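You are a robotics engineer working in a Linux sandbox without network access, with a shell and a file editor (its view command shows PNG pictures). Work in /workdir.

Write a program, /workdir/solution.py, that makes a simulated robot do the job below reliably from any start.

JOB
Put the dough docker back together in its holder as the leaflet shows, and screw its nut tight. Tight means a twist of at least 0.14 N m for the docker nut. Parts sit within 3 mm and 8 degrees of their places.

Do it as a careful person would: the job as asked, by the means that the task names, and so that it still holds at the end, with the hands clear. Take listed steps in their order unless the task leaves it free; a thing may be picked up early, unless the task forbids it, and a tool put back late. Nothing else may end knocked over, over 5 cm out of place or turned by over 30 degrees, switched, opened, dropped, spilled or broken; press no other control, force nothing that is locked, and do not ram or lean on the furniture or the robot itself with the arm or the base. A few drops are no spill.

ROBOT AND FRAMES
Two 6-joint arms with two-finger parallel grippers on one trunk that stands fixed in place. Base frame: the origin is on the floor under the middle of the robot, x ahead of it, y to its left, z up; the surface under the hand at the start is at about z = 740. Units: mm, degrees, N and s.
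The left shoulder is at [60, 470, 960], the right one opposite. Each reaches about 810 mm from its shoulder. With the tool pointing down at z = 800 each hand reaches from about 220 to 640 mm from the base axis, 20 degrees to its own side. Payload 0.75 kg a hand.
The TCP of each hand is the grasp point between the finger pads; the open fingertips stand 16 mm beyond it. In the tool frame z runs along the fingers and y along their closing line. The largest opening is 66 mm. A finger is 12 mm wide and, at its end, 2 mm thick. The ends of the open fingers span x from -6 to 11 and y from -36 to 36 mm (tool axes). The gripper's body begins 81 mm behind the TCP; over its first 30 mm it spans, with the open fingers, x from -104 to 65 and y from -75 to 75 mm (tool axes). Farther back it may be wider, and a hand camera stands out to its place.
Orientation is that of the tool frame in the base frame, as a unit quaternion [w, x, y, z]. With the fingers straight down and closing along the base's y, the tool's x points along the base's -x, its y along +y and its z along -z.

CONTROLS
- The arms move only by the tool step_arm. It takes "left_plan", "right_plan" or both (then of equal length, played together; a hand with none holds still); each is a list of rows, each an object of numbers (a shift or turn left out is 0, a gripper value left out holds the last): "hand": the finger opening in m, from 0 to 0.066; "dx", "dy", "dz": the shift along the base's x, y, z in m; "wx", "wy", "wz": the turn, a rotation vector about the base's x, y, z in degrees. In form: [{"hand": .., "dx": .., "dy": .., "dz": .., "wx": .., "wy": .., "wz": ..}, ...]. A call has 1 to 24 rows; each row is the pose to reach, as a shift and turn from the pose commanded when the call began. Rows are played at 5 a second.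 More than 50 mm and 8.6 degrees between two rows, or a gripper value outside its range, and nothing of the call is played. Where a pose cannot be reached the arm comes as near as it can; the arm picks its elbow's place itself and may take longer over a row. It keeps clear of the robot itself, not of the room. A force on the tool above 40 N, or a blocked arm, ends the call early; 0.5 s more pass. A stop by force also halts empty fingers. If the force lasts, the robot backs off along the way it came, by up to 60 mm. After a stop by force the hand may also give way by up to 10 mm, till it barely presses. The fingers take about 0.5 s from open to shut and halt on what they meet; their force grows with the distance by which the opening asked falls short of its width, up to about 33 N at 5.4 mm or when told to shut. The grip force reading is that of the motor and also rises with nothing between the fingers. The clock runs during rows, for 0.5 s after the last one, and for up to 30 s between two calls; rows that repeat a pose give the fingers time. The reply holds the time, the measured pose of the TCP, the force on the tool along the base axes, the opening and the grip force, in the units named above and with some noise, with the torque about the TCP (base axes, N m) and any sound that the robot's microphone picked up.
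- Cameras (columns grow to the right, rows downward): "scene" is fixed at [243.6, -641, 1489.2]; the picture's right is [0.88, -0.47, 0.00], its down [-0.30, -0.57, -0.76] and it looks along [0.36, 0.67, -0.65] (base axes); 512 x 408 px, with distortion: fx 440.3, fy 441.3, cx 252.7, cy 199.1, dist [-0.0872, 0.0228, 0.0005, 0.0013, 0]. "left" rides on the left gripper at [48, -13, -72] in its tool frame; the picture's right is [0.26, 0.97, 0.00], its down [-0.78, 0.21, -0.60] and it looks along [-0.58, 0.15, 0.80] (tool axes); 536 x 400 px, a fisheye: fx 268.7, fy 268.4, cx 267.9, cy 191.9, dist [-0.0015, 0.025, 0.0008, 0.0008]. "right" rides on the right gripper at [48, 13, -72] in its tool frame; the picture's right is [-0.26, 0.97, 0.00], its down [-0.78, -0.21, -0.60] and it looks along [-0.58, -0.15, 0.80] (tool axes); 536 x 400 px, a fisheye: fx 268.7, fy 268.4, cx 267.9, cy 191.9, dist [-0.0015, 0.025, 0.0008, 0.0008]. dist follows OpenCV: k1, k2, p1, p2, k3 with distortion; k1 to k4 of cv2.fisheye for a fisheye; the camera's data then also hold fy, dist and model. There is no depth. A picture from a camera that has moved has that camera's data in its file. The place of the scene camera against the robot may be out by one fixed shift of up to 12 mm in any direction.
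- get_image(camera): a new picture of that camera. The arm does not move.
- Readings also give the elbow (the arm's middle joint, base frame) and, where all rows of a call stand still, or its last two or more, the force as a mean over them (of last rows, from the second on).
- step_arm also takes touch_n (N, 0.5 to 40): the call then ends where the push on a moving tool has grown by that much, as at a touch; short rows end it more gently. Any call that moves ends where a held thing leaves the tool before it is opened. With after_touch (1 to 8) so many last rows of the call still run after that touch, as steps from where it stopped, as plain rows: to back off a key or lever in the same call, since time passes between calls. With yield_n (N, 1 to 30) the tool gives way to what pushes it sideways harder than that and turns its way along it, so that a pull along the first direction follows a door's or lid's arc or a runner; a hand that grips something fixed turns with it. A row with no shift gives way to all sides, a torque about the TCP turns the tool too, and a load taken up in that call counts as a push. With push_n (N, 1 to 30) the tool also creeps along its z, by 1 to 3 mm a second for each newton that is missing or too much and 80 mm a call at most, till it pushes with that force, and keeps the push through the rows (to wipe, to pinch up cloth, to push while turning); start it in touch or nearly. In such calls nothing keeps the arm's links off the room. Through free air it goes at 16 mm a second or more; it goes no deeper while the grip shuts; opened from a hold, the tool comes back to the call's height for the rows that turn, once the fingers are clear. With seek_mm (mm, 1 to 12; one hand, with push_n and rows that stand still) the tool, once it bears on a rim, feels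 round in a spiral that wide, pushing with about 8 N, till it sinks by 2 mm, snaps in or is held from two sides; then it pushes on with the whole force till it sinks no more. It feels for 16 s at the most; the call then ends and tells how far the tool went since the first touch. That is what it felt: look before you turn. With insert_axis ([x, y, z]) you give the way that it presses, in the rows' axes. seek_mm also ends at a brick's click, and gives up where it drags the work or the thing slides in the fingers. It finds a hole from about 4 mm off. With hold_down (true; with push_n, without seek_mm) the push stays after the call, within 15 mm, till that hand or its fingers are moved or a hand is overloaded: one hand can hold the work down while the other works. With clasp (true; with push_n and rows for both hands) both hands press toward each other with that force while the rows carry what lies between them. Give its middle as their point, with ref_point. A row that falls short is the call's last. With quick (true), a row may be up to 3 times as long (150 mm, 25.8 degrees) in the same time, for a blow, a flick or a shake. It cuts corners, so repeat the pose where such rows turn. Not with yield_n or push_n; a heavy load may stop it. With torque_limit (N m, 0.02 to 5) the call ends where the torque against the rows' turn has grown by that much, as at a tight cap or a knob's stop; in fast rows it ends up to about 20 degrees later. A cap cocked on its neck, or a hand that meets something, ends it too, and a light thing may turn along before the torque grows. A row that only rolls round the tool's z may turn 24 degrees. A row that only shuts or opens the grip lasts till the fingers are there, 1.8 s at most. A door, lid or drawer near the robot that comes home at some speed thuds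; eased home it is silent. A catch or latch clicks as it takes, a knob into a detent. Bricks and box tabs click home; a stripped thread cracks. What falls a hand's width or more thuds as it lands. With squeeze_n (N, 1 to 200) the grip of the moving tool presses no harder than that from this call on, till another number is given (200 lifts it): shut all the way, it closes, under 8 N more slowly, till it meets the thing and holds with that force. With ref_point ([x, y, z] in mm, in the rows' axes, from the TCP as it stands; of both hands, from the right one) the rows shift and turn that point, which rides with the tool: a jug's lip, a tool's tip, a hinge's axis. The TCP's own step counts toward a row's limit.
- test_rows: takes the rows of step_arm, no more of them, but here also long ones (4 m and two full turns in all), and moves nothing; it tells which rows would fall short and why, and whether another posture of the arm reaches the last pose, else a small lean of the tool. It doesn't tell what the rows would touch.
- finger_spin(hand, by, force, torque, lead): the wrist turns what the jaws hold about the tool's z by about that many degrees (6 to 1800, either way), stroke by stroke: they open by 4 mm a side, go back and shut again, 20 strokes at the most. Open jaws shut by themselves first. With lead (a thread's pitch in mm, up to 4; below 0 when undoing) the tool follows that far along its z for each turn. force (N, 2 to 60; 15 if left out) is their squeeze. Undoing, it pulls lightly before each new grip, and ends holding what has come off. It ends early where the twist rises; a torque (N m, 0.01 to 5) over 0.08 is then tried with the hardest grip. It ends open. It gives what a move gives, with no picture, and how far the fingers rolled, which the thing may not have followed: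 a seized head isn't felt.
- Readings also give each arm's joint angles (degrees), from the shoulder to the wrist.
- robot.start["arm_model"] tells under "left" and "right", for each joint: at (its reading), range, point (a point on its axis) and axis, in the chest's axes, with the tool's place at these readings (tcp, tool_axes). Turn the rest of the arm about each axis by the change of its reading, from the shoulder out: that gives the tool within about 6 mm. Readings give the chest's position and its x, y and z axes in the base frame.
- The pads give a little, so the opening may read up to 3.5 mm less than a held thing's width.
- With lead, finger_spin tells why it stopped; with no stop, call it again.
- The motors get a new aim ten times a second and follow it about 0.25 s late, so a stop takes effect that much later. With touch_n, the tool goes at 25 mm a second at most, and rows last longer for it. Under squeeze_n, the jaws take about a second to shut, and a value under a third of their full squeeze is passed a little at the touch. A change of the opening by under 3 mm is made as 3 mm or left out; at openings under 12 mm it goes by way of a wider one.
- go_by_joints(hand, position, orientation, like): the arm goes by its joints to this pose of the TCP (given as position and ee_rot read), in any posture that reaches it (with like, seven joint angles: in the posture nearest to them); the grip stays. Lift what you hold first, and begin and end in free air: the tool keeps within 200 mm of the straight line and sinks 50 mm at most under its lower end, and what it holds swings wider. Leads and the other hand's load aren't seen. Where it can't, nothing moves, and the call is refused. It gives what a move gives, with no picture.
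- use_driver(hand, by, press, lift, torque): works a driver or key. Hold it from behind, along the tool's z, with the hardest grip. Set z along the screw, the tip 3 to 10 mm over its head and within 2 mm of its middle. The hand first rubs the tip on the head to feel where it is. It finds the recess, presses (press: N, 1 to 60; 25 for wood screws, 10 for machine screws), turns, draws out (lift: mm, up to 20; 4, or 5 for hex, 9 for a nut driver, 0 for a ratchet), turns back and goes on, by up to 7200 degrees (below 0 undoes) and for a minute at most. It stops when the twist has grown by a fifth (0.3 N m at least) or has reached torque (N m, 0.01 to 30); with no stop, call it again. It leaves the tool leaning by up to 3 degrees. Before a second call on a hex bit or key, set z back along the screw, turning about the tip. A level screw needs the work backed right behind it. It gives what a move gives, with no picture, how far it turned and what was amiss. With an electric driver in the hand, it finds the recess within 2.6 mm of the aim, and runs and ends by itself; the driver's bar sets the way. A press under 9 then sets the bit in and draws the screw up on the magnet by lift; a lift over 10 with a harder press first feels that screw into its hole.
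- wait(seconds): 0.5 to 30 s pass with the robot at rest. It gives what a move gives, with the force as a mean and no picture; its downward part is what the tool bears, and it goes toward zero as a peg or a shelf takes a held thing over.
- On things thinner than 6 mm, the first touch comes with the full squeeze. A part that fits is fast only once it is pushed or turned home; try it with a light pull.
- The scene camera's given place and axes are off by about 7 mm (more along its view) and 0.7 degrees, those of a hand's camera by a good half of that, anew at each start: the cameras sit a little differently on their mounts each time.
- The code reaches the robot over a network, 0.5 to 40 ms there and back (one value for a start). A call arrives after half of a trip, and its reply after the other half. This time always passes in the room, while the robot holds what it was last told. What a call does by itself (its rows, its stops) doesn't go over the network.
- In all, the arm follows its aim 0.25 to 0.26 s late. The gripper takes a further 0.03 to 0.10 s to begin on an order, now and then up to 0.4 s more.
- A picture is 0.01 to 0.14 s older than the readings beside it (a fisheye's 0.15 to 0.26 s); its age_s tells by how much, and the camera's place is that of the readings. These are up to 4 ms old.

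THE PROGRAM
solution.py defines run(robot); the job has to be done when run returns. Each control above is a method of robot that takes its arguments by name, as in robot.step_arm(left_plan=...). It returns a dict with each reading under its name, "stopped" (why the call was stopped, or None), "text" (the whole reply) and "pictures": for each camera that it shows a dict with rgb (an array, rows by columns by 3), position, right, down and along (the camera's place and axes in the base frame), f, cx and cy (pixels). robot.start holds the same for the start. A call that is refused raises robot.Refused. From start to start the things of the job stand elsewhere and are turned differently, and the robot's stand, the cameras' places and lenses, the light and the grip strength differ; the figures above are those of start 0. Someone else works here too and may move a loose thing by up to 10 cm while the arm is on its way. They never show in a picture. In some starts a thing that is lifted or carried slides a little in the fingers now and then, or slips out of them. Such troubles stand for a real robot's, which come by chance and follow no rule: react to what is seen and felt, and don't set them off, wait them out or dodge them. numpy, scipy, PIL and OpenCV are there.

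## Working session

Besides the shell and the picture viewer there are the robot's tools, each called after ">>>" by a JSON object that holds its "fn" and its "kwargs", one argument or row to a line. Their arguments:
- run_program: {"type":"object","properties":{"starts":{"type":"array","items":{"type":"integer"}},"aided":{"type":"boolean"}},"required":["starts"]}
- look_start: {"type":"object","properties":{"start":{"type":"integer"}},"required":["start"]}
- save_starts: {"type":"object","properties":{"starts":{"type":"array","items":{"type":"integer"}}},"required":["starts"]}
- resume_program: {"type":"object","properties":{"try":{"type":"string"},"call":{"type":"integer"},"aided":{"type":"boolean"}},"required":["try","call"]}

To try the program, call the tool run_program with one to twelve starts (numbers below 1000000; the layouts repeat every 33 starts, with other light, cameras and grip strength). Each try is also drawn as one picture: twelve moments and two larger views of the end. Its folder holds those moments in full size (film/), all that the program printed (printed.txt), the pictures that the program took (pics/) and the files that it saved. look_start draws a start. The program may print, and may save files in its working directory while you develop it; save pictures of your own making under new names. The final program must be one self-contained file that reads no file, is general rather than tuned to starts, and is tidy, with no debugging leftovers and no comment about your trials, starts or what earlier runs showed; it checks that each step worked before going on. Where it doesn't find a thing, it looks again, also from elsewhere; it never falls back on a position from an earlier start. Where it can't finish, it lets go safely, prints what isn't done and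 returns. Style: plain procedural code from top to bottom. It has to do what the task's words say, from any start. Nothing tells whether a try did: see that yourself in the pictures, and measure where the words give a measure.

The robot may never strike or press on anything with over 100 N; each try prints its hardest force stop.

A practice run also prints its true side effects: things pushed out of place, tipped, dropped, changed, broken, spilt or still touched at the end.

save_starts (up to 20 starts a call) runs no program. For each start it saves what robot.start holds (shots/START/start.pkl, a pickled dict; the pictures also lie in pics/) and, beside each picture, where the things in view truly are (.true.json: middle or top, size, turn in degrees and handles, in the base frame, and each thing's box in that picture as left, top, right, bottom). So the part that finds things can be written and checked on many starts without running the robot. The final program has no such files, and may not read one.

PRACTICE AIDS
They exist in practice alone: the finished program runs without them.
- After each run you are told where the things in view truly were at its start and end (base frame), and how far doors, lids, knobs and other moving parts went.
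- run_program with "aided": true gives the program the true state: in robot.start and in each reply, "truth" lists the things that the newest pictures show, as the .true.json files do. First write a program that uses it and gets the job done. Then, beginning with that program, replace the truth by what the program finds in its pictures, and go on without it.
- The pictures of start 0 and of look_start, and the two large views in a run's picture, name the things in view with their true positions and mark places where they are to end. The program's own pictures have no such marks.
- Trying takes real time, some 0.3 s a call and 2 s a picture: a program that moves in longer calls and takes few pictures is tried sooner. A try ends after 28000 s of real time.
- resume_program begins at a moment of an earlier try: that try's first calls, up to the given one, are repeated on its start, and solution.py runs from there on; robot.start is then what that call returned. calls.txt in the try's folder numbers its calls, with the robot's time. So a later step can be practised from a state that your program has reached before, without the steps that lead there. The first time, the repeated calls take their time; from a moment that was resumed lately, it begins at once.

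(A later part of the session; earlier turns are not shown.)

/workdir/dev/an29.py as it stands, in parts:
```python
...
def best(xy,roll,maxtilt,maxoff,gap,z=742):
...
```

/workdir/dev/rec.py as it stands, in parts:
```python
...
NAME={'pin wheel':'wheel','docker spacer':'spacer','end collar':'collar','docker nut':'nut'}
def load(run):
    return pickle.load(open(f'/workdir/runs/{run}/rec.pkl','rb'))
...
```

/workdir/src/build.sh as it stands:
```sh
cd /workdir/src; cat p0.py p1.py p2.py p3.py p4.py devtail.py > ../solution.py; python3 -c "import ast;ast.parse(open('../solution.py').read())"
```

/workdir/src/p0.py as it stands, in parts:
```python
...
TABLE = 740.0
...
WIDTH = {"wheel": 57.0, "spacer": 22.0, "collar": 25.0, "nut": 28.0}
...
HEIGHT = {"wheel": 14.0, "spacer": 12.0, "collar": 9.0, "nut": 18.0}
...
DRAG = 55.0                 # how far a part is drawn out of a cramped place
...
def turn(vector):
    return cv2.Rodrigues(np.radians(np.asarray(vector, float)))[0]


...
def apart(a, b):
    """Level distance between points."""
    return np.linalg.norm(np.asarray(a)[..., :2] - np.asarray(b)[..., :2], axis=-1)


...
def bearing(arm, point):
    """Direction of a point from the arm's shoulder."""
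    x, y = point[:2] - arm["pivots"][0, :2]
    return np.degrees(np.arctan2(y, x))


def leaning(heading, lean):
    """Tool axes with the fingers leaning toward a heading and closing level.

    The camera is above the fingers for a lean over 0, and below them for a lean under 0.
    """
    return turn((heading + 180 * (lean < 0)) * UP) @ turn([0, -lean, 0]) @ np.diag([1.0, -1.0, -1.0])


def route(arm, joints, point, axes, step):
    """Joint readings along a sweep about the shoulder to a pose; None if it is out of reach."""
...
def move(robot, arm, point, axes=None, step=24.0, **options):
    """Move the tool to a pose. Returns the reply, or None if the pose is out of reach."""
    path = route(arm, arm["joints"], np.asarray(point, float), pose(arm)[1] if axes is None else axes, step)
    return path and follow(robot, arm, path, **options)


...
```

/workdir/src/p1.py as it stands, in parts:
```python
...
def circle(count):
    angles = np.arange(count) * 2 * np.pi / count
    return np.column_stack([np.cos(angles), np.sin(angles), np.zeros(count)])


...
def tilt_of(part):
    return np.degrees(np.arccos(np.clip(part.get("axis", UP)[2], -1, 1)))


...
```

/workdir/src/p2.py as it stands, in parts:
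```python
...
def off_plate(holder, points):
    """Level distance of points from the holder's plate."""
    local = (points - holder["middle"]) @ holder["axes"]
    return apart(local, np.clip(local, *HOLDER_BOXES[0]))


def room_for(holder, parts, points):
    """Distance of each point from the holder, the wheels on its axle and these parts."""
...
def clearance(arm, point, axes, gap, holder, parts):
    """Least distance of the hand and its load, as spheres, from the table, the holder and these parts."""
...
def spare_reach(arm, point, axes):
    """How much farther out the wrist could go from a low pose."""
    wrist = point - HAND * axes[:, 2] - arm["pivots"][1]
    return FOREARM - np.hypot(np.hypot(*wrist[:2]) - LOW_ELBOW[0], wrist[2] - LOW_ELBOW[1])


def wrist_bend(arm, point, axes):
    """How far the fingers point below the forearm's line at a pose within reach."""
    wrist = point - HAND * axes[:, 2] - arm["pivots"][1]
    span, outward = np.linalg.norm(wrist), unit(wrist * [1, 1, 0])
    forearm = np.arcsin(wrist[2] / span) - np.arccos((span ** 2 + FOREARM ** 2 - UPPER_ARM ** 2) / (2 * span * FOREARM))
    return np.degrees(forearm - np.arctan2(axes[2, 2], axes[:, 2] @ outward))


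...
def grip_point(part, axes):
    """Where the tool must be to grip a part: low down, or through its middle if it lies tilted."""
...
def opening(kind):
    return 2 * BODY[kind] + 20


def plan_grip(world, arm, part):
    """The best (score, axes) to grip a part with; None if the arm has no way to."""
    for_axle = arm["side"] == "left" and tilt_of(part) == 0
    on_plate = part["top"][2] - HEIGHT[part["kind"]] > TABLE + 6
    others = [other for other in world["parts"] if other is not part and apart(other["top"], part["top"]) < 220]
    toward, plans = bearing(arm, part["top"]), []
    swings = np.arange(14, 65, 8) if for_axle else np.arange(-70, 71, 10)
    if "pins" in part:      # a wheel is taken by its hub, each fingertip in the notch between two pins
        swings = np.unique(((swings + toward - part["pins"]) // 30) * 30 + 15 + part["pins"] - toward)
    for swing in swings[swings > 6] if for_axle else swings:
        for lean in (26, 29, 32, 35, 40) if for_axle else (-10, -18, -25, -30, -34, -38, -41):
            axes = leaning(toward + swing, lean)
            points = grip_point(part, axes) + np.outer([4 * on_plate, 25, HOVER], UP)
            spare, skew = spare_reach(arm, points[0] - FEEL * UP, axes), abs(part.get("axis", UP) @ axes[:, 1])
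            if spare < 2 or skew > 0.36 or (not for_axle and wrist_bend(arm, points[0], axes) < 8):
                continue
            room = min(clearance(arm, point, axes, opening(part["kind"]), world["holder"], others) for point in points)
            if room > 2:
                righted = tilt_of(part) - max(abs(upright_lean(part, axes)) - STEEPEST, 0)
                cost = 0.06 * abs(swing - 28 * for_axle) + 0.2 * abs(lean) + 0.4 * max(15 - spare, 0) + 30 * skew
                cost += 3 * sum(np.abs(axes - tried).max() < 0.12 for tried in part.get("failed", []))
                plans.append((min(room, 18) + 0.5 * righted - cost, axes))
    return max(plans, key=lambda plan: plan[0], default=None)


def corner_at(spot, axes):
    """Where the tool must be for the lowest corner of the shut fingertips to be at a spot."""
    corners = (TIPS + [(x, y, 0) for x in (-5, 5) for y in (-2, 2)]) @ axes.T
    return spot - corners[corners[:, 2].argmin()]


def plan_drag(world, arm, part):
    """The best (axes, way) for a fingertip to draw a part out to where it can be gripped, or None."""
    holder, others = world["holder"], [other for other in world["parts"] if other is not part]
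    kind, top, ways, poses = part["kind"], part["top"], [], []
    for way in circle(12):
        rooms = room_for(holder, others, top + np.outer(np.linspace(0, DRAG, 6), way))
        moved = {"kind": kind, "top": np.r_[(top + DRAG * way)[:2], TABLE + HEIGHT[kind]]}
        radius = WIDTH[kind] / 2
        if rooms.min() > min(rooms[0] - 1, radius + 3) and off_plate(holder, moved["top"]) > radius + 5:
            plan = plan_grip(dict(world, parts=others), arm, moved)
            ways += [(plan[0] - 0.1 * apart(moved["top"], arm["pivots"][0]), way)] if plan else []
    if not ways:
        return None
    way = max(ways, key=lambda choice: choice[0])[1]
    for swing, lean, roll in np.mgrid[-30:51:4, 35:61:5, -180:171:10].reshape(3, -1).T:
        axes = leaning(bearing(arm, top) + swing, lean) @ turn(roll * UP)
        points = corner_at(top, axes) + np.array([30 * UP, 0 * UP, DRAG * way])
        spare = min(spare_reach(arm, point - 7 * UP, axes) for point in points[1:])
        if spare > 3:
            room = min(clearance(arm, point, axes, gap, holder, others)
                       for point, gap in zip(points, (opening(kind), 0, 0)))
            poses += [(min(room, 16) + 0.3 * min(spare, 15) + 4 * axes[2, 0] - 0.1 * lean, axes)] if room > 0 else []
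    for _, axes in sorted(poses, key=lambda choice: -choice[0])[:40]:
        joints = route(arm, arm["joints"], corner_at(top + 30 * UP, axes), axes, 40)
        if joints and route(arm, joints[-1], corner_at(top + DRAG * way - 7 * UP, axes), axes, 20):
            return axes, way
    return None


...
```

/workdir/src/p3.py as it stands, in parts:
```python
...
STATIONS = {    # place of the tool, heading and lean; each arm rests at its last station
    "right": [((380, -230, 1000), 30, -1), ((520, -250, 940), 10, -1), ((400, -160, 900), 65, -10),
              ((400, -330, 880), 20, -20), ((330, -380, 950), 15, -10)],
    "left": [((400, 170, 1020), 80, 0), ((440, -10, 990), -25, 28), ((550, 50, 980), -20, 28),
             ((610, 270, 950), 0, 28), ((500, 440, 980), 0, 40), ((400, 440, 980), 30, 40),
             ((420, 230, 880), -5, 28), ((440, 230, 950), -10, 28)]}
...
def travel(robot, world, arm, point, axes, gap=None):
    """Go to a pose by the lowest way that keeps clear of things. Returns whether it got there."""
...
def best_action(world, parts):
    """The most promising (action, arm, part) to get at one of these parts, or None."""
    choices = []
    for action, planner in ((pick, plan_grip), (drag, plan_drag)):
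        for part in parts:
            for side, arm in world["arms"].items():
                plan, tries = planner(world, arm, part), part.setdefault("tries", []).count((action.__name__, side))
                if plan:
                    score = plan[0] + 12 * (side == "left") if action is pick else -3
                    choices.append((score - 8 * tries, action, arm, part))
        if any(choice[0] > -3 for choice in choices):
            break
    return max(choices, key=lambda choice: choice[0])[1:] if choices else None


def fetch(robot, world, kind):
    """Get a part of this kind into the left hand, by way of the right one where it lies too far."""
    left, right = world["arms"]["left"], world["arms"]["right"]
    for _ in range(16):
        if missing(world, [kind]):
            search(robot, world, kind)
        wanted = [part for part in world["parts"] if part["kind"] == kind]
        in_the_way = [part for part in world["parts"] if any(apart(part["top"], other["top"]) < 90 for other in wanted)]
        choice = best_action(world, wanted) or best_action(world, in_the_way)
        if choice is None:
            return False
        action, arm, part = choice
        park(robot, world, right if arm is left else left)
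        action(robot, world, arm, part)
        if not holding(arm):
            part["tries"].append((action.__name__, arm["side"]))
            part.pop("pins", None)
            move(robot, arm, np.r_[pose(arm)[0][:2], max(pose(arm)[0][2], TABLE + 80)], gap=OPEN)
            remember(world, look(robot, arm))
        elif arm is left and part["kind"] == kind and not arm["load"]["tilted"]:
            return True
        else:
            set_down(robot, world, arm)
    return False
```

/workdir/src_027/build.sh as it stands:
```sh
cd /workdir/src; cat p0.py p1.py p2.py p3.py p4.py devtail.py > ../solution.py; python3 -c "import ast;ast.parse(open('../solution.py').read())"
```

```bash
cd /workdir; python3 dev/brief.py 030_start102 | tail -22; cat dev/rec.py | head -40; cat dev/calls.py; cat dev/show.py
```

```text
77 t136 l inspect P24
79 t139 l pick P25 P26 gap29.1 w(443,196,747)t0
89 t156 l stack P27 [w(567,80,935)t0>w(569,80,910)t0 F-1] [w(569,80,910)t0>w(568,81,876)t0 F-1] rel w(570,80,815)t0 P28
98 t172 l inspect P29
100 t177 l pick P30 P31 STOP108( the force on the tool) gap21.1 s(425,-130,746)t0
112 t198 l stack P32 [s(570,80,940)t1>s(568,81,903)t1 F-1] [s(568,81,903)t1>s(569,81,877)t1 F-0] rel s(569,80,828)t1 P33
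122 t215 l inspect P34
124 t220 l pick P35 P36 gap29.1 w(648,377,747)t0
136 t240 l stack P37 [w(569,81,938)t1>w(568,81,903)t0 F-0] [w(568,81,903)t0>w(568,81,876)t1 F-2] rel w(570,81,841)t0 P38
148 t260 l inspect P39
150 t263 l pick P40 P41 STOP158( the force on the tool) gap20.8 s(442,11,746)t0
162 t282 l stack P42 [s(570,80,935)t1>s(569,81,901)t1 F-1] [s(569,81,901)t1>s(569,80,879)t0 F0] rel s(570,80,854)t0 P43
171 t299 l inspect P44
173 t302 l pick P45 P46 gap29.1 w(567,276,747)t0
182 t318 l stack P47 [w(570,81,936)t1>w(568,81,900)t1 F-2] [w(568,81,900)t1>w(568,81,871)t1 F-1] rel w(570,80,867)t0 P48
192 t336 l inspect P49
194 t339 l pick P50 P51 STOP202( the force on the tool) gap21.1 s(435,-35,746)t0
206 t359 l stack P52 [s(571,81,939)t0>s(570,81,907)t0 F-0] [s(570,81,907)t0>s(570,81,880)t0 F0] rel s(570,81,879)t0 P53
216 t378 l inspect P54
218 t381 l pick P55 P56
222 t384 l fetch P57
224 t388 r search P58 P59 P60 P61 P62 P63 P64 P65 P66 P67 P68
import sys,pickle,json,importlib,numpy as np,cv2
sys.path.insert(0,'/workdir'); np.set_printoptions(precision=1,suppress=True,linewidth=220)
import solution as S
NAME={'pin wheel':'wheel','docker spacer':'spacer','end collar':'collar','docker nut':'nut'}
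def load(run):
    return pickle.load(open(f'/workdir/runs/{run}/rec.pkl','rb'))
def truth(s):
    T={}
    for c in('scene','left','right'):
        for t in json.load(open(f'/workdir/shots/{s%33}/pics/000_{c}.true.json'))['things']:
            if t['name'] in NAME: T[tuple(t['centre'])]=NAME[t['name']]
    return [(k,np.array([p[0],p[1],740+S.HEIGHT[k]])) for p,k in T.items()]
def shots(L): return [(i,e) for i,e in enumerate(L) if e[0]=='get_image' and 'arm' in e[4]]
def view(e,arm=None):
    a=dict(e[4]['arm'])
    if arm is not None: a.update(offset=arm['offset'],mount=arm['mount'])
    p=e[2]['pictures'][a['side']]; v=S.new_view(a,p); v['rgb']=p['rgb']; return v
def sheet(ims,cols,name='a'):
    h=max(i.shape[0] for i in ims); w=max(i.shape[1] for i in ims)
    ims=[np.pad(i,((0,h-i.shape[0]),(0,w-i.shape[1]),(0,0))) for i in ims]
    while len(ims)%cols: ims.append(ims[0]*0)
    cv2.imwrite(f'/workdir/pics/{name}.png',np.vstack([np.hstack(ims[i:i+cols]) for i in range(0,len(ims),cols)]))
def bgr(e,sc=1,text='',crop=None):
    im=list(e[2]['pictures'].values())[0]['rgb'][:,:,::-1].copy()
    if crop: im=im[crop[1]:crop[3],crop[0]:crop[2]]
    im=cv2.resize(im,None,fx=sc,fy=sc,interpolation=cv2.INTER_CUBIC if sc>1 else cv2.INTER_AREA)
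    cv2.putText(im,text,(3,14),0,0.5,(0,255,255),1); return im
from rec import *
st,L,D=load(sys.argv[1])
for i in range(int(sys.argv[2]),min(len(L),int(sys.argv[3]))):
    n,kw,r,w,d=L[i]
    if n=='get_image': print(i,'PIC',[j for j,(k,e) in enumerate(shots(L)) if k==i],w); continue
    h='left' if 'left_plan' in kw or kw.get('hand')=='left' else 'right'
    ex=[l for l in r['text'].split('\n') if not l.startswith(('left','right','chest','time','stops so'))]
    print(i,w.replace('follow<',''),h[0],len(kw.get(h+'_plan',[])),r['time'],r[h+'_position'],'F',r.get(h+'_mean force',r[h+'_wrist_force']),'T',r[h+'_wrist_torque'],r[h+'_finger_gap'],r[h+'_gripper_force'],ex or '')
from rec import *
st,L,D=load(sys.argv[1]); sh=shots(L); sc=float(sys.argv[3]); crop=None if sys.argv[4]=='-' else tuple(map(int,sys.argv[4].split(',')))
sheet([bgr(sh[int(k)][1],sc,f'{k} c{sh[int(k)][0]} '+sh[int(k)][1][3].replace('look<','')[:30],crop) for k in sys.argv[5:]],int(sys.argv[2]))
```

View /workdir/runs/030_start102/film.png

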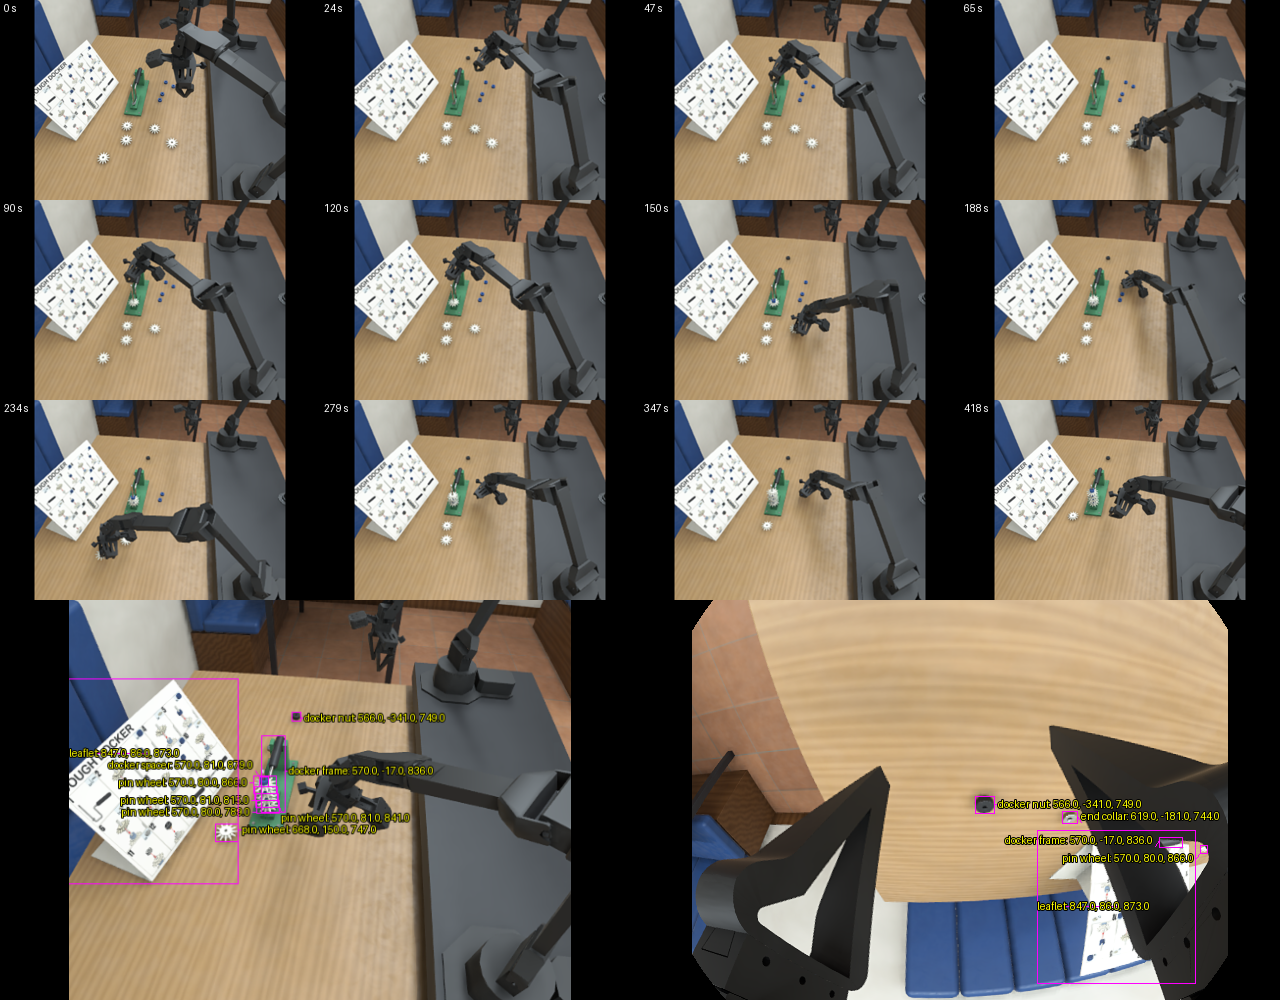

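```bash
cd /workdir; python3 dev/calls.py 030_start102 218 226; python3 dev/show.py 030_start102 3 0.8 - 55 56 57 63 64 65; cat > dev/an55.py <<'E'
from rec import *
st,L,D=load('030_start102'); W=D['world']
print([(p['kind'],p['top'],p.get('tries'),p.get('pins'),p['range']) for p in W['parts']], W['holder'])
arm=W['arms']['left']
for part in W['parts']:
    if part['kind']!='wheel': continue
    print(S.plan_grip(W,arm,part), S.plan_drag(W,arm,part))
    toward=S.bearing(arm,part['top'])
    for swing in range(-30,70,8):
        row=[]
        for lean in (26,32,40,48,56):
            axes=S.leaning(toward+swing,lean); pts=S.grip_point(part,axes)+np.outer([0,25,60],S.UP)
            row.append('%5.0f/%4.0f'%(S.spare_reach(arm,pts[0]-S.FEEL*S.UP,axes),min(S.clearance(arm,p,axes,S.opening('wheel'),W['holder'],[]) for p in pts)))
        print(swing,*row)
E
python3 dev/an55.py
```

```text
218 travel<pick<fetch<fit_next<assemble l 14 381.8 [569.3, 195.1, 826.5] F [-1.8, 0.8, -0.5] T [-0.03, -0.06, -0.03] 52.1 0.1 
219 PIC [55] look<look<pick<fetch<fit_next<assemble
220 travel<pick<fetch<fit_next<assemble l 4 383.5 [570.2, 190.1, 789.1] F [-0.2, 1.0, -1.6] T [0.07, 0.05, 0.01] 52.1 0.1 
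221 PIC [56] look<look<pick<fetch<fit_next<assemble
222 move<fetch<fit_next<assemble l 4 384.9 [569.7, 191.5, 822.9] F [-0.7, 1.2, 1.2] T [-0.04, -0.01, 0.01] 66.0 0.0 
223 PIC [57] look<look<fetch<fit_next<assemble
224 travel<search<fetch<fit_next<assemble r 13 388.1 [518.3, -257.7, 933.9] F [-0.6, -2.5, -0.9] T [-0.02, 0.04, 0.01] 66.0 0.0 
225 PIC [58] look<look<search<fetch<fit_next<assemble
[('collar', array([ 625.7, -175.6,  749. ]), None, None, np.float64(342.83220150487557)), ('nut', array([ 574.9, -336.1,  758. ]), None, None, np.float64(316.47767455790665)), ('wheel', array([669.6, 155.7, 754. ]), [], None, np.float64(324.47117685473194))] {'middle': array([573.,   4., 740.]), 'axes': array([[ 0., -1.,  0.],
       [ 1.,  0.,  0.],
       [ 0.,  0.,  1.]]), 'axle': array([572.7,  85.2, 740. ]), 'level': 886.0}
None None
-30   -17/  18    -5/  18     6/  17    13/   9    14/ -12
-22   -10/  18     2/  17    15/  16    23/   9    25/ -12
-14    -6/  12     8/  15    22/  16    31/   9    33/ -12
-6    -3/   4    11/   5    25/   8    35/   9    38/ -12
2    -3/  -2    12/  -3    26/  -3    36/   0    39/ -12
10    -4/  -4    10/  -8    24/ -12    34/ -12    36/ -12
18    -8/  -2     5/  -9    19/ -16    28/ -18    30/ -18
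26   -13/   4    -1/  -4    11/ -14    19/ -18    20/ -18
34   -21/   6   -10/   0     0/  -6     7/ -17     7/ -21
42   -29/ -11   -20/  -8   -12/ -16    -8/ -22    -9/ -24
50   -39/ -27   -32/ -24   -27/ -26   -25/ -35   -27/ -38
58   -50/ -29   -46/ -29   -43/ -33   -43/ -38   -47/ -38
66   -62/ -29   -60/ -33   -60/ -39   -63/ -40   -69/ -38
```

View /workdir/pics/a.png

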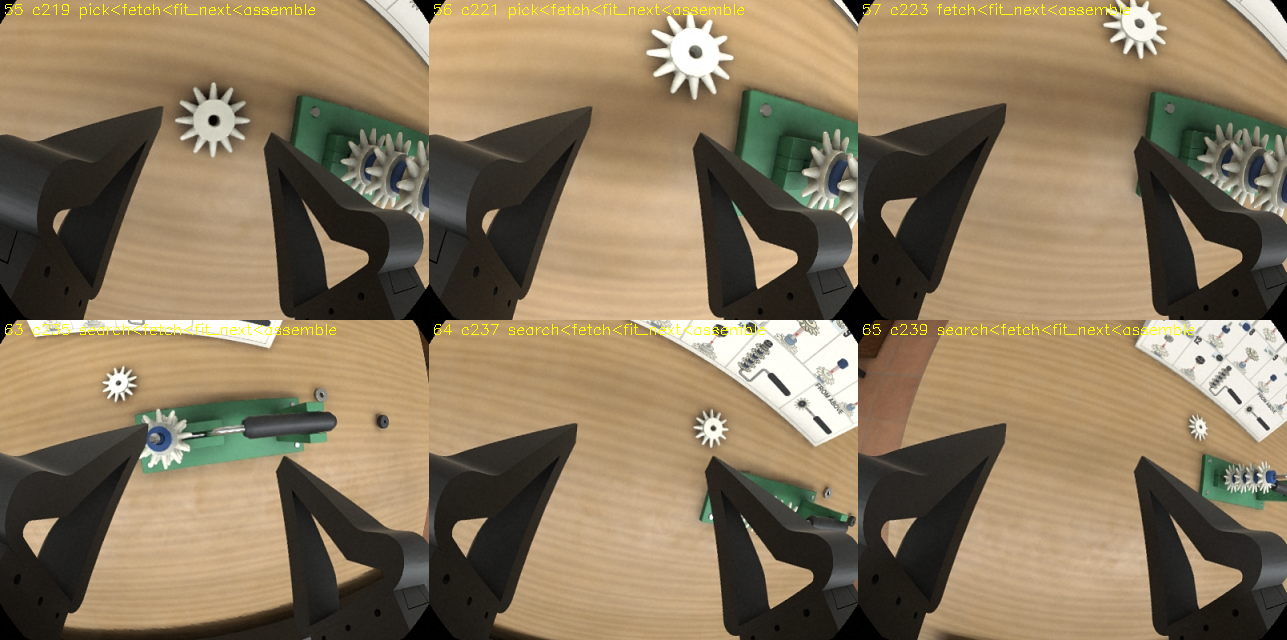

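```bash
cd /workdir; nproc; cat dev/cover2.py; python3 - <<'E'
import sys; sys.path.insert(0,'dev')
from rec import *
st,L,D=load('030_start102'); W=D['world']
arm=W['arms']['left']; print(arm['range'].T, arm['joints'], arm['offset'])
part=[p for p in W['parts'] if p['kind']=='wheel'][0]
toward=S.bearing(arm,part['top'])
for swing in (-30,-22,-14,-6,2,10,18,30):
  for lean in (32,40,-32,-40):
    axes=S.leaning(toward+swing,lean); p=S.grip_point(part,axes)
    r=S.route(arm,arm['joints'],p+60*S.UP,axes,22); r2=r and S.route(arm,r[-1],p-9*S.UP,axes,10)
    print(swing,lean,'bend %.0f'%S.wrist_bend(arm,p,axes),'room %.0f'%min(S.clearance(arm,p+h*S.UP,axes,S.opening('wheel'),W['holder'],[]) for h in (0,25,60)), r and (len(r),r[-1]), r2 and r2[-1])
E
```

```text
2
from cover import *
import itertools
ST={k:list(v) for k,v in S.STATIONS.items()}
base=sum(cover(s,p,h,l).astype(int) for s in ST for p,h,l in ST[s])
reg=(x>270)&(x<790)&(y>50)&(y<490)&(np.hypot(x-60,y-470)<740)
import io,contextlib
C={}
for p in itertools.product((400,500,600),(300,380,440),(980,)):
  for h in(-30,0,30):
    for l in(15,28,40):
      with contextlib.redirect_stdout(io.StringIO()): C[(p,h,l)]=cover('left',p,h,l)
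for n in range(2):
    sc=lambda c:(np.array([0,1,1.6,1.8,1.85])[np.minimum(c,4)])[reg].mean()
    r=sorted(C,key=lambda k:-sc(base+C[k]))[:3]; print([(k,round(sc(base+C[k]),3)) for k in r]); base=base+C[r[0]]; ST['left'].append(r[0])
draw(ST)
[[-175. -104.    2. -175.    1. -175.]
 [ 175.   70.  178.  175.  126.  175.]] [  40.1    6.1  108.9  -23.5   40.8 -140.4] [-2.1  0.3 -0.4  4.   0.9  0.4]
-30 32 bend 48 room 18 None None
-30 40 bend 33 room 17 None None
-30 -32 bend 50 room 18 (26, array([ 24.1,  64.9,  32.5,  17.1,  56.7, -43.1])) None
-30 -40 bend 34 room 17 (27, array([ 22.8,  59. ,  47.5,  28.9,  43.8, -54.7])) [ 22.8  66.5  46.3  32.8  38.7 -60. ]
-22 32 bend 42 room 17 None None
-22 40 bend 27 room 16 None None
-22 -32 bend 44 room 18 (27, array([ 25.4,  61.4,  39.4,  13.2,  50.4, -33.8])) None
-22 -40 bend 28 room 17 (28, array([ 24.4,  56.3,  53. ,  24.4,  36.7, -45. ])) [ 24.4  63.8  51.9  29.1  31.2 -50.7]
-14 32 bend 39 room 15 None None
-14 40 bend 23 room 16 None None
-14 -32 bend 40 room 13 (29, array([ 26.8,  59.4,  43.4,   7.9,  46.2, -22.7])) [ 26.8  66.2  43.4   9.4  39.6 -24.9]
-14 -40 bend 25 room 17 (29, array([ 26.1,  54.5,  56.6,  16.9,  31.3, -31.7])) [ 26.1  62.   55.5  21.5  25.3 -37. ]
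-6 32 bend 37 room 5 None None
-6 40 bend 21 room 8 None None
-6 -32 bend 38 room 4 (30, array([ 28.2,  58.4,  45.5,   1.3,  43.8, -10.3])) [ 28.2  65.2  45.5   2.1  37.  -11.3]
-6 -40 bend 22 room 7 (30, array([ 27.9,  53.5,  58.5,   5.8,  27.9, -14.8])) [ 27.9  61.1  57.5   8.5  21.4 -17.8]
2 32 bend 36 room -3 None None
2 40 bend 21 room -3 None None
2 -32 bend 38 room -3 (31, array([29.7, 58.2, 45.9, -5.8, 43.3,  2.9])) [29.7 65.  45.9 -6.1 36.5  3.2]
2 -40 bend 22 room -3 (31, array([29.8, 53.3, 58.8, -7.4, 27.2,  4.5])) [29.8 60.9 57.8 -8.4 20.6  5.5]
10 32 bend 38 room -8 (13, array([  31.3,   57.6,   47.6,  -13.2,   43. , -163.7])) [  31.3   64.6   47.4  -14.5   36.3 -161.9]
10 40 bend 22 room -12 (13, array([  31.8,   53.3,   59.6,  -20.7,   28. , -156.2])) [  31.8   61.    58.4  -25.1   21.8 -151.3]
10 -32 bend 39 room -6 (32, array([ 31.2,  58.8,  44.7, -12.8,  44.7,  15.8])) [ 31.2  65.6  44.7 -14.   38.   17.5]
10 -40 bend 23 room -11 (32, array([ 31.7,  53.9,  57.7, -19.9,  29.3,  22.9])) [ 31.7  61.5  56.7 -23.8  23.   27.3]
18 32 bend 40 room -9 (13, array([  32.8,   59. ,   44.7,  -19.4,   46.3, -151.5])) [  32.8   66.    44.5  -21.3   39.9 -148.8]
18 40 bend 25 room -16 (13, array([  33.6,   54.6,   56.9,  -30.3,   32.6, -140.7])) [  33.6   62.3   55.7  -35.5   27.  -134.6]
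18 -32 bend 42 room -5 (33, array([ 32.6,  60.3,  41.7, -18.8,  48.1,  27.7])) [ 32.6  67.   41.7 -20.6  41.6  30.2]
18 -40 bend 26 room -13 (34, array([ 33.5,  55.3,  55. , -29.2,  33.8,  38. ])) [ 33.5  62.8  53.9 -34.   28.   43.7]
30 32 bend 48 room -0 (13, array([  34.8,   63.3,   36.2,  -25.9,   54.8, -136.5])) None
30 40 bend 33 room -11 (13, array([  36.1,   58.4,   49.5,  -38. ,   42.7, -124.7])) [  36.1   65.9   48.1  -42.1   37.7 -119.2]
30 -32 bend 50 room 4 (35, array([ 34.6,  64.9,  32.5, -25.2,  56.7,  42.2])) None
30 -40 bend 34 room -7 (35, array([ 35.9,  59. ,  47.5, -37. ,  43.8,  53.9])) [ 35.9  66.5  46.3 -40.9  38.7  59.2]
```

```bash
cd /workdir; cat dev/dry.py | head -60; grep -l plan_drag dev/*.py; python3 - <<'E'
import re,glob
import numpy as np
E
ls runs | tail -40 | tr '\n' ' '; ls runs/030_start102; head -c 1500 runs/030_start102/calls.txt
```

```text
import sys,pickle,numpy as np
sys.path.insert(0,'/workdir'); np.set_printoptions(precision=1,suppress=True,linewidth=200)
from solution import *
st=pickle.load(open('/workdir/shots/0/start.pkl','rb'))
for side,S in STATIONS.items():
    arm=new_arm(st,side); q=arm['joints']
    for p,h,l in S:
        path=route(arm,q,np.array(p,float),leaning(arm,h,l),24)
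        if path is None: print('fail',side,p); continue
        q=path[-1]; print(side,p,len(path),q)
dev/an39.py
dev/an55.py
027_start38 027_start40 027_start42 027_start43 027_start45 027_start46 027_start47 027_start48 028_start33 028_start34 028_start35 028_start36 028_start37 028_start38 028_start39 028_start40 029_start33 029_start34 029_start35 029_start36 029_start37 029_start38 029_start39 029_start40 029_start41 029_start42 029_start43 029_start44 030_start100 030_start101 030_start102 030_start103 030_start105 030_start107 030_start108 030_start110 030_start111 030_start113 030_start114 030_start99 calls.txt
film
film.png
pics
printed.txt
rec.pkl
solution.py
1 3.4 s step_arm
2 3.4 s get_image
3 6.0 s step_arm
4 6.0 s get_image
5 9.2 s step_arm
6 9.2 s get_image
7 11.9 s step_arm
8 12.0 s get_image
9 13.9 s step_arm
10 14.0 s get_image
11 18.8 s step_arm
12 18.8 s get_image
13 23.8 s step_arm
14 23.8 s get_image
15 26.0 s step_arm
16 26.0 s get_image
17 29.2 s step_arm
18 29.2 s get_image
19 32.2 s step_arm
20 32.2 s get_image
21 36.0 s step_arm
22 36.0 s get_image
23 39.2 s step_arm
24 39.2 s get_image
25 41.0 s step_arm
26 41.0 s get_image
27 47.0 s step_arm
28 47.0 s get_image
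29 48.8 s step_arm
30 51.0 s step_arm
31 51.0 s get_image
32 53.2 s step_arm
33 57.7 s step_arm
34 57.8 s get_image
35 59.4 s step_arm
36 59.4 s get_image
37 60.8 s step_arm
38 62.1 s step_arm
39 64.7 s step_arm
40 66.3 s step_arm
41 68.2 s step_arm
42 70.0 s step_arm
43 74.6 s step_arm
44 76.0 s step_arm
45 76.0 s get_image
46 77.4 s step_arm
47 78.8 s step_arm
48 80.1 s step_arm
49 83.0 s step_arm
50 86.3 s step_arm
51 87.6 s step_arm
52 87.7 s get_image
53 90.4 s step_arm
54 94.2 s step_arm
55 94.2 s get_image
56 98.0 s step_arm
57 98.0 s get_image
58 99.6 s step_arm
59 99.6 s get_image
60 101.1 s step_arm
61 102.5 s step_arm
62 103.8 s step_arm
63 106.1 s step_arm
64 108.1 s step_arm
65 110.0 s step_arm
66 111.1 s step_arm
67 112.8 s step_arm
68 114.8 s step_arm
69 119.6 s step_arm
70 121.3 s step_arm
71 121.4 s get_image
72 122.8 s step_arm
73 126.0 s step_arm
74 129.0 s step_arm
75 130.3 s step_arm
76 130.4 s get_image
77 133.2 s step_arm
78 136.9 s
```

```bash
cd /workdir; cat > dev/an56.py <<'E'
from rec import *
import glob,os
for f in sorted(glob.glob('/workdir/runs/0{}*/rec.pkl'.format('[23]'))):
    run=f.split('/')[-2]
    if run[:3] not in('024','025','026','027','030'): continue
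    st,L,D=load(run)
    # all table-level positions seen for each kind, in order of first appearance
    seen=[]; first=None
    grips=[]
    for i,e in enumerate(L):
        r=e[2]
        for t in r.get('truth',[]):
            if t['name'] in NAME and t['centre'][2]<752:
                c=np.array(t['centre'])
                if not any(k==t['name'] and S.apart(c,p)<15 for k,p,_ in seen): seen.append((t['name'],c,i))
    out=[]
    for k,p,i in seen:
        if 'get_bearings' in L[i][3]: continue
        ph=[w for w in('set_down','drag','stack','start_nut','pick','inspect','search') if w in L[i][3].split('<')]
        if 'set_down' in ph or 'drag' in ph: continue
        out.append('%s(%d,%d)@%d %s'%(NAME[k][0],p[0],p[1],i,ph[:1]))
    print(run,out)
E
python3 dev/an56.py
```

```text
Traceback (most recent call last):
  File "/workdir/dev/an56.py", line 6, in <module>
    st,L,D=load(run)
           ~~~~^^^^^
  File "/workdir/dev/rec.py", line 6, in load
    return pickle.load(open(f'/workdir/runs/{run}/rec.pkl','rb'))
           ~~~~~~~~~~~^^^^^^^^^^^^^^^^^^^^^^^^^^^^^^^^^^^^^^^^^^^
EOFError: Ran out of input
```

```bash
cd /workdir; sed -i 's/^    st,L,D=load(run)$/    try: st,L,D=load(run)\n    except EOFError: continue/' dev/an56.py; python3 dev/an56.py
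```

```text
024_start12 ["c(681,-143)@56 ['pick']"]
024_start2 []
024_start35 []
024_start41 []
024_start45 []
024_start8 []
025_start12 []
025_start15 []
025_start34 []
025_start38 ["c(722,-210)@38 ['pick']"]
025_start48 ["c(396,59)@104 ['pick']"]
025_start7 ["c(732,-190)@36 ['pick']"]
026_start34 []
026_start38 ["c(739,-205)@35 ['pick']"]
026_start7 []
027_start33 ["n(435,-29)@366 ['pick']"]
027_start34 []
027_start35 []
027_start36 []
027_start38 []
027_start40 []
027_start42 ["w(531,184)@88 ['stack']"]
027_start43 ["w(405,264)@83 ['pick']"]
027_start45 []
027_start46 []
027_start47 []
027_start48 []
030_start100 []
030_start101 ["w(325,292)@34 ['pick']"]
030_start102 ["w(668,150)@220 ['pick']"]
030_start103 ["s(392,-200)@146 ['pick']"]
030_start105 []
030_start107 []
030_start108 []
030_start110 []
030_start111 []
030_start113 ["w(686,234)@83 ['pick']"]
030_start114 []
030_start99 ["s(371,74)@122 ['pick']"]
```

```bash
cd /workdir; cp -r src src_030; python3 - <<'E'
def sub(f, a, b):
    s=open(f).read(); assert s.count(a)==1, (f,a,s.count(a)); open(f,'w').write(s.replace(a,b))
sub('src/p2.py', '''def plan_grip(world, arm, part):
    """The best (score, axes) to grip a part with; None if the arm has no way to."""
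    for_axle = arm["side"] == "left" and tilt_of(part) == 0
''', '''def plan_grip(world, arm, part, for_axle=True):
    """The best (score, axes) to grip a part with, fit for the axle where that can be; None if there is no way."""
    for_axle = for_axle and arm["side"] == "left" and tilt_of(part) == 0
''')
sub('src/p2.py', '''                plans.append((min(room, 18) + 0.5 * righted - cost, axes))
    return max''', '''                plans.append((min(room, 18) + 0.5 * righted + 12 * for_axle - cost, axes))
    if for_axle and not plans:
        return plan_grip(world, arm, part, for_axle=False)
    return max''')
sub('src/p3.py', '''                    score = plan[0] + 12 * (side == "left") if action is pick else -3
''', '''                    score = plan[0] if action is pick else -3
''')
sub('src/p3.py', '''        elif arm is left and part["kind"] == kind and not arm["load"]["tilted"]:
''', '''        elif arm is left and part["kind"] == kind and arm["load"]["lean"] > 0 and not arm["load"]["tilted"]:
''')
E
sh src/build.sh; cat > dev/gaps.py <<'E'
from rec import *
import time,os
from multiprocessing import Pool
st,L,D=load('030_start102'); W=D['world']
W['holder']=dict(W['holder'],middle=np.array([570.,0,740]),axle=np.array([570.,80,740]),axes=np.array([[0,-1.,0],[1,0,0],[0,0,1]]))
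for a in W['arms'].values(): a['offset']=np.zeros(6)
def follow(robot,arm,path,**kw): arm['joints']=np.array(path[-1]); return {'stopped':None}
S.follow=follow
for side,a in W['arms'].items():
    p,h,l=S.STATIONS[side][-1]; assert S.move(None,a,p,S.leaning(h,l)); a['home']=a['joints'].copy(); a['gap']=66
kind,level=sys.argv[1],float(sys.argv[2])
def cell(xy):
    top=np.array([*xy,740+S.HEIGHT[kind]])
    if 0<S.off_plate(W['holder'],top)<S.WIDTH[kind]/2: return '#'
    if S.off_plate(W['holder'],top)==0:
        top[2]+=12
        if kind=='wheel' or S.room_for(dict(W['holder'],level=782),[],(top-2*S.UP)[None])[0]<min(S.WIDTH[kind]/2,7): return '#'
    part={'kind':kind,'top':top}
    w=dict(W,parts=[part],holder=dict(W['holder'],level=level))
    for a in w['arms'].values(): a['joints']=a['home'].copy()
    ch=S.best_action(w,[part])
    if ch is None: return 'X'
    act,arm,_=ch
    if act is S.drag:
        axes,way=S.plan_drag(w,arm,part)
        return 'd' if S.travel(None,w,arm,S.corner_at(top+30*S.UP,axes),axes,gap=S.opening(kind)) else 'D'
    axes=S.plan_grip(w,arm,part)[1]; p=S.grip_point(part,axes)
    ok=S.travel(None,w,arm,p+60*S.UP,axes,gap=S.opening(kind)) and S.travel(None,w,arm,p+24*S.UP,axes,gap=S.opening(kind)) and S.route(arm,arm['joints'],p-(0 if kind=='wheel' else 9)*S.UP,axes,4)
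    return ('.' if axes[2,0]>0 else 'l' if arm['side']=='left' else 'r') if ok else '!'
if __name__=='__main__':
    x0,x1,y0,y1,stp=map(int,sys.argv[3:8])
    xs=range(x1,x0-1,-stp); ys=range(y1,y0-1,-stp)
    with Pool(2) as P:
        print('y from',y1,'to',y0)
        for x in xs: print('%4d'%x,''.join(P.map(cell,[(x,y) for y in ys],1)),flush=True)
E
export OMP_NUM_THREADS=1; time timeout 560 python3 dev/gaps.py wheel 886 240 780 20 500 30
```

```text
y from 500 to 20
 780 ddddddXXXXXXXXXXX
 750 .......dddXXXXXXX
 720 ..........ddXXXXX
 690 ............ddXXX
 660 ............ldXXX
 630 ...........l#####
 600 ............#####
 570 ............#####
 540 ............#####
 510 ............#####
 480 .................
 450 .................
 420 .................
 390 .................
 360 .................
 330 .................
 300 .................
 270 .................
 240 .................
real	0m19.999s
user	0m37.024s
sys	0m0.117s
```

```bash
cd /workdir; export OMP_NUM_THREADS=1; time timeout 560 python3 dev/gaps.py spacer 874 300 780 -420 240 20
```

```text
y from 240 to -420
 780 XXXXXXXXXXXXXXXXXXXXXXXXXXXXXddddd
 760 XXXXXXXXXXXXXXXXXXXXXXXXXdddddrrrr
 740 dddXXXXXXXXXXXXXXXXXXXddddrrrrrrrr
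 720 .ldddXXXXXXXXXXXXXXXdddrrrrrrrrrrr
 700 ....dddXXXXXXXXXXXdddrrrrrrrrrrrrr
 680 .....dddXXXXXXXXXdddrrrrrrrrrrrrrr
 660 ....llXdXXXXXXXXXdddrrrrrrrrrrrrrr
 640 ....lXdddXXXXXXXXdddrrrrrrrrrrrrrr
 620 ....l###############rrrrrrrrrrrrrr
 600 ....l#dXXXXXXXXX##d#rrrrrrrrrrrrrr
 580 ....l#d######XXX##d#rrrrrrrrrrrrrr
 560 ....l#l######ddX##d#rrrrrrrrrrrrrr
 540 ....l#..Xdd.dr.d##r#rrrrrrrrrrrrrr
 520 .....###############rrrrrrrrrrrrrr
 500 ...............rrrrrrrrrrrrrrrrrrr
 480 .................rrrrrrrrrrrrrrrrr
 460 ..................rrrrrrrrrrrrrrrr
 440 ...................rrrrrrrrrrrrrrr
 420 ...................rrrrrrrrrrrrrrr
 400 ....................rrrrrrrrrrrrrr
 380 ....................rrrrrrrrrrrrrr
 360 .....................rrrrrrrrrrrrr
 340 .....................rrrrrrrrrrrrr
 320 ......................rrrrrrrrrrrr
 300 ......................rrrrrrrrrrrr
real	1m30.192s
user	2m51.234s
sys	0m0.132s
```

```bash
cd /workdir; export OMP_NUM_THREADS=1; cat > dev/reach2.py <<'E'
import sys; sys.argv=['x','spacer','874']
from gaps import *
# is there any touching pose at all (shut fingertips on the part's top), and its room
def cell2(xy):
    top=np.array([*xy,752.]); w=dict(W,holder=dict(W['holder'],level=874)); best=(-99,)
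    for side,arm in W['arms'].items():
        poses=[]
        for swing,lean,roll in np.mgrid[-60:61:6,35:71:5,-180:171:15].reshape(3,-1).T:
            axes=S.leaning(S.bearing(arm,top)+swing,lean)@S.turn(roll*S.UP); p=S.corner_at(top,axes)
            sp=S.spare_reach(arm,p-7*S.UP,axes)
            if sp>3:
                room=S.clearance(arm,p,axes,0,w['holder'],[])
                if room>0: poses.append((min(room,8)+0.1*min(sp,15)-0.05*lean,room,side[0],swing,lean,roll))
        if poses: best=max(best,max(poses))
    return '%-17s'%('-' if best[0]==-99 else '%s r%d s%d l%d'%(best[2],min(best[1],9),best[3],best[4]))
if __name__=='__main__':
  with Pool(2) as P:
    ys=range(120,-101,-20)
    print('    ',''.join('%-17d'%y for y in ys))
    for x in range(720,629,-20): print('%4d'%x,''.join(P.map(cell2,[(x,y) for y in ys],1)),flush=True)
E
time python3 dev/reach2.py
```

```text
     120              100              80               60               40               20               0                -20              -40              -60              -80              -100             
 720 -                -                -                -                -                -                -                -                -                -                -                -                
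 700 l r8 s0 l55      -                -                -                -                -                -                -                -                -                -                -                
 680 l r9 s0 l45      l r9 s-12 l55    -                -                -                -                -                -                -                -                -                r r9 s12 l55     
 660 l r9 s-12 l40    l r9 s-18 l50    l r4 s-18 l55    -                -                -                -                -                -                -                r r0 s18 l55     r r9 s18 l50     
 640 l r9 s-24 l35    l r8 s-24 l40    l r7 s-24 l50    l r2 s-24 l55    -                -                -                -                -                -                r r3 s24 l55     r r8 s30 l45     
real	0m8.702s
user	0m16.565s
sys	0m0.047s
```

```bash
cd /workdir; python3 - <<'E'
def sub(f, a, b):
    s=open(f).read(); assert s.count(a)==1, (f,a,s.count(a)); open(f,'w').write(s.replace(a,b))
sub('src/p2.py', '''    for way in circle(12):
        rooms = room_for(holder, others, top + np.outer(np.linspace(0, DRAG, 6), way))
        moved = {"kind": kind, "top": np.r_[(top + DRAG * way)[:2], TABLE + HEIGHT[kind]]}
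        radius = WIDTH[kind] / 2
        if rooms.min() > min(rooms[0] - 1, radius + 3) and off_plate(holder, moved["top"]) > radius + 5:
            plan = plan_grip(dict(world, parts=others), arm, moved)
            ways += [(plan[0] - 0.1 * apart(moved["top"], arm["pivots"][0]), way)] if plan else []
''', '''    for length in (DRAG, 2 * DRAG):     # it may take two draws
        for way in [] if ways else circle(12):
            rooms = room_for(holder, others, top + np.outer(np.arange(0, length + 1, DRAG / 5), way))
            moved = {"kind": kind, "top": np.r_[(top + length * way)[:2], TABLE + HEIGHT[kind]]}
            if rooms.min() > min(rooms[0] - 1, radius + 3) and off_plate(holder, moved["top"]) > radius + 5:
                plan = plan_grip(dict(world, parts=others), arm, moved)
                ways += [(plan[0] - 0.1 * apart(moved["top"], arm["pivots"][0]), way)] if plan else []
''')
sub('src/p2.py', '''    kind, top, ways, poses = part["kind"], part["top"], [], []
''', '''    kind, top, radius, ways, poses = part["kind"], part["top"], WIDTH[part["kind"]] / 2, [], []
''')
sub('src/p2.py', '''key=lambda choice: -choice[0])[:40]:''', '''key=lambda choice: -choice[0])[:400]:''')
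E
sh src/build.sh; export OMP_NUM_THREADS=1; time python3 dev/gaps.py wheel 886 630 770 40 240 20;  time python3 dev/gaps.py spacer 874 540 740 -200 200 20
```

```text
y from 240 to 40
 770 XXXXXXXXXXX
 750 ddXXXXXXXXX
 730 ldddXXXXXXX
 710 ...dddXXXXX
 690 .....dddXXX
 670 ....llddXXX
 650 ....lldddXX
 630 ....l######
y from 200 to -200
 740 dXXXXXXXXXXXXXXXXXXXd
 720 dddXXXXXXXXXXXXXXXddd
 700 ..dddXXXXXXXXXXXdddrr
 680 ...dddXXXXXXXXXdddrrr
 660 ..llddXXXXXXXXddddrrr
 640 ..lddddXXXXXXXDdddrrr
 620 ..l###############rrr
 600 ..l#dXXXXXXXXX##d#rrr
 580 ..l#d######XXX##d#rrr
 560 ..l#d######ddX##d#rrr
 540 ..l#..Xdd.dr.d##r#rrr
real	0m23.343s
user	0m43.937s
sys	0m0.077s

real	1m16.070s
user	2m19.187s
sys	0m0.077s
```

```bash
cd /workdir; cat dev/embed.py; cat src/bx.sh; head -c 300 src/saved.py; echo; cat src/xs.py; cat src/xright.py; tail -3 runs/030_start102/calls.txt
```

```text
from rec import *
import base64
st,L,D=load(sys.argv[1])
print('import pickle, base64\nSAVED = pickle.loads(base64.b64decode(%r))\n'%base64.b64encode(pickle.dumps(D['world'])))
cd /workdir/src; cat p0.py p1.py p2.py p3.py p4.py saved.py $1 devtail.py > ../solution.py; python3 -c "import ast;ast.parse(open('../solution.py').read())"


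SURVEY = {"right": [((380, -230, 1000), 30, 0), ((500, -270, 940), 15, 0), ((400, -160, 900), 65, 10), ((380, -330, 880), 20, 20), ((330, -380, 960), 15, 10)],
          "left": [((400, 170, 1020), 80, 0), ((440, -10, 990), -25, 28), ((540, 60, 980), -20, 28), ((590, 260, 930), 0, 28), ((420, 230, 880), -5, 28), ((450, 200, 960), -10, 28)]}
def survey(robot, arms):
    views = []
    for side, stations in SURVEY.items():
        arm = arms[side]
        for point, heading, lean in stations:
            r = move(robot, arm, point, leaning(arm, heading, lean), gap=OPEN)
            if r is None: print('no route', side, point); continue
            views.append(look(robot, arm))
    return views
# dev: parts are let fall tilted, and fetched again
RNG = np.random.default_rng()
_remember0 = remember
def remember(world, view):
    _remember0(world, view)
    for p in world['parts']:
        if p.get('orig') and p['kind'] == 'spacer': p['kind'] = 'collar'
def assemble(robot, world):
    if not get_bearings(robot, world) or not find_axle(robot, world): return 'x'
    arm = world['arms']['left']
    kind = ('nut', 'spacer')[int(RNG.random() < 0.4)]
    DBG['cases'] = []
    if not fetch(robot, world, kind): return 'first'
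    for p in world['parts']:
        p['orig'] = True
        if p['kind'] == 'spacer': p['kind'] = 'collar'
    while max(e[2].get('time', 0) for e in LOG) < 480:
        for _ in range(2000):
            spot = np.array([RNG.uniform(420, 560), RNG.uniform(0, 260), 760.0])
            if room_for(world['holder'], world['parts'], spot[None])[0] < 40 or off_plate(world['holder'], spot) < 25: continue
            axes = leaning(bearing(arm, spot) + RNG.uniform(-95, 95), -RNG.uniform(45, 58))
            point = spot + (RNG.uniform(25, 70) if kind == 'nut' else RNG.uniform(10, 16)) * UP
            if clearance(arm, point, axes, 50, world['holder'], world['parts']) > 5 and route(arm, arm['joints'], point + 40 * UP, axes, 40) and travel(robot, world, arm, point, axes): break
        let_go(robot, arm, kind)
        travel(robot, world, arm, [420, 170, 950], leaning(-20, 28), gap=OPEN); remember(world, look(robot, arm))
        DBG['cases'].append([kind, len(LOG), LOG[-1][2]['truth'], spot])
        ok = fetch(robot, world, kind)
        look(robot, arm)
        DBG['cases'][-1] += [ok, len(LOG), LOG[-1][2]['truth']]
        if not ok: return 'lost'
244 416.1 s get_image
245 417.9 s step_arm
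246 417.9 s get_image
```

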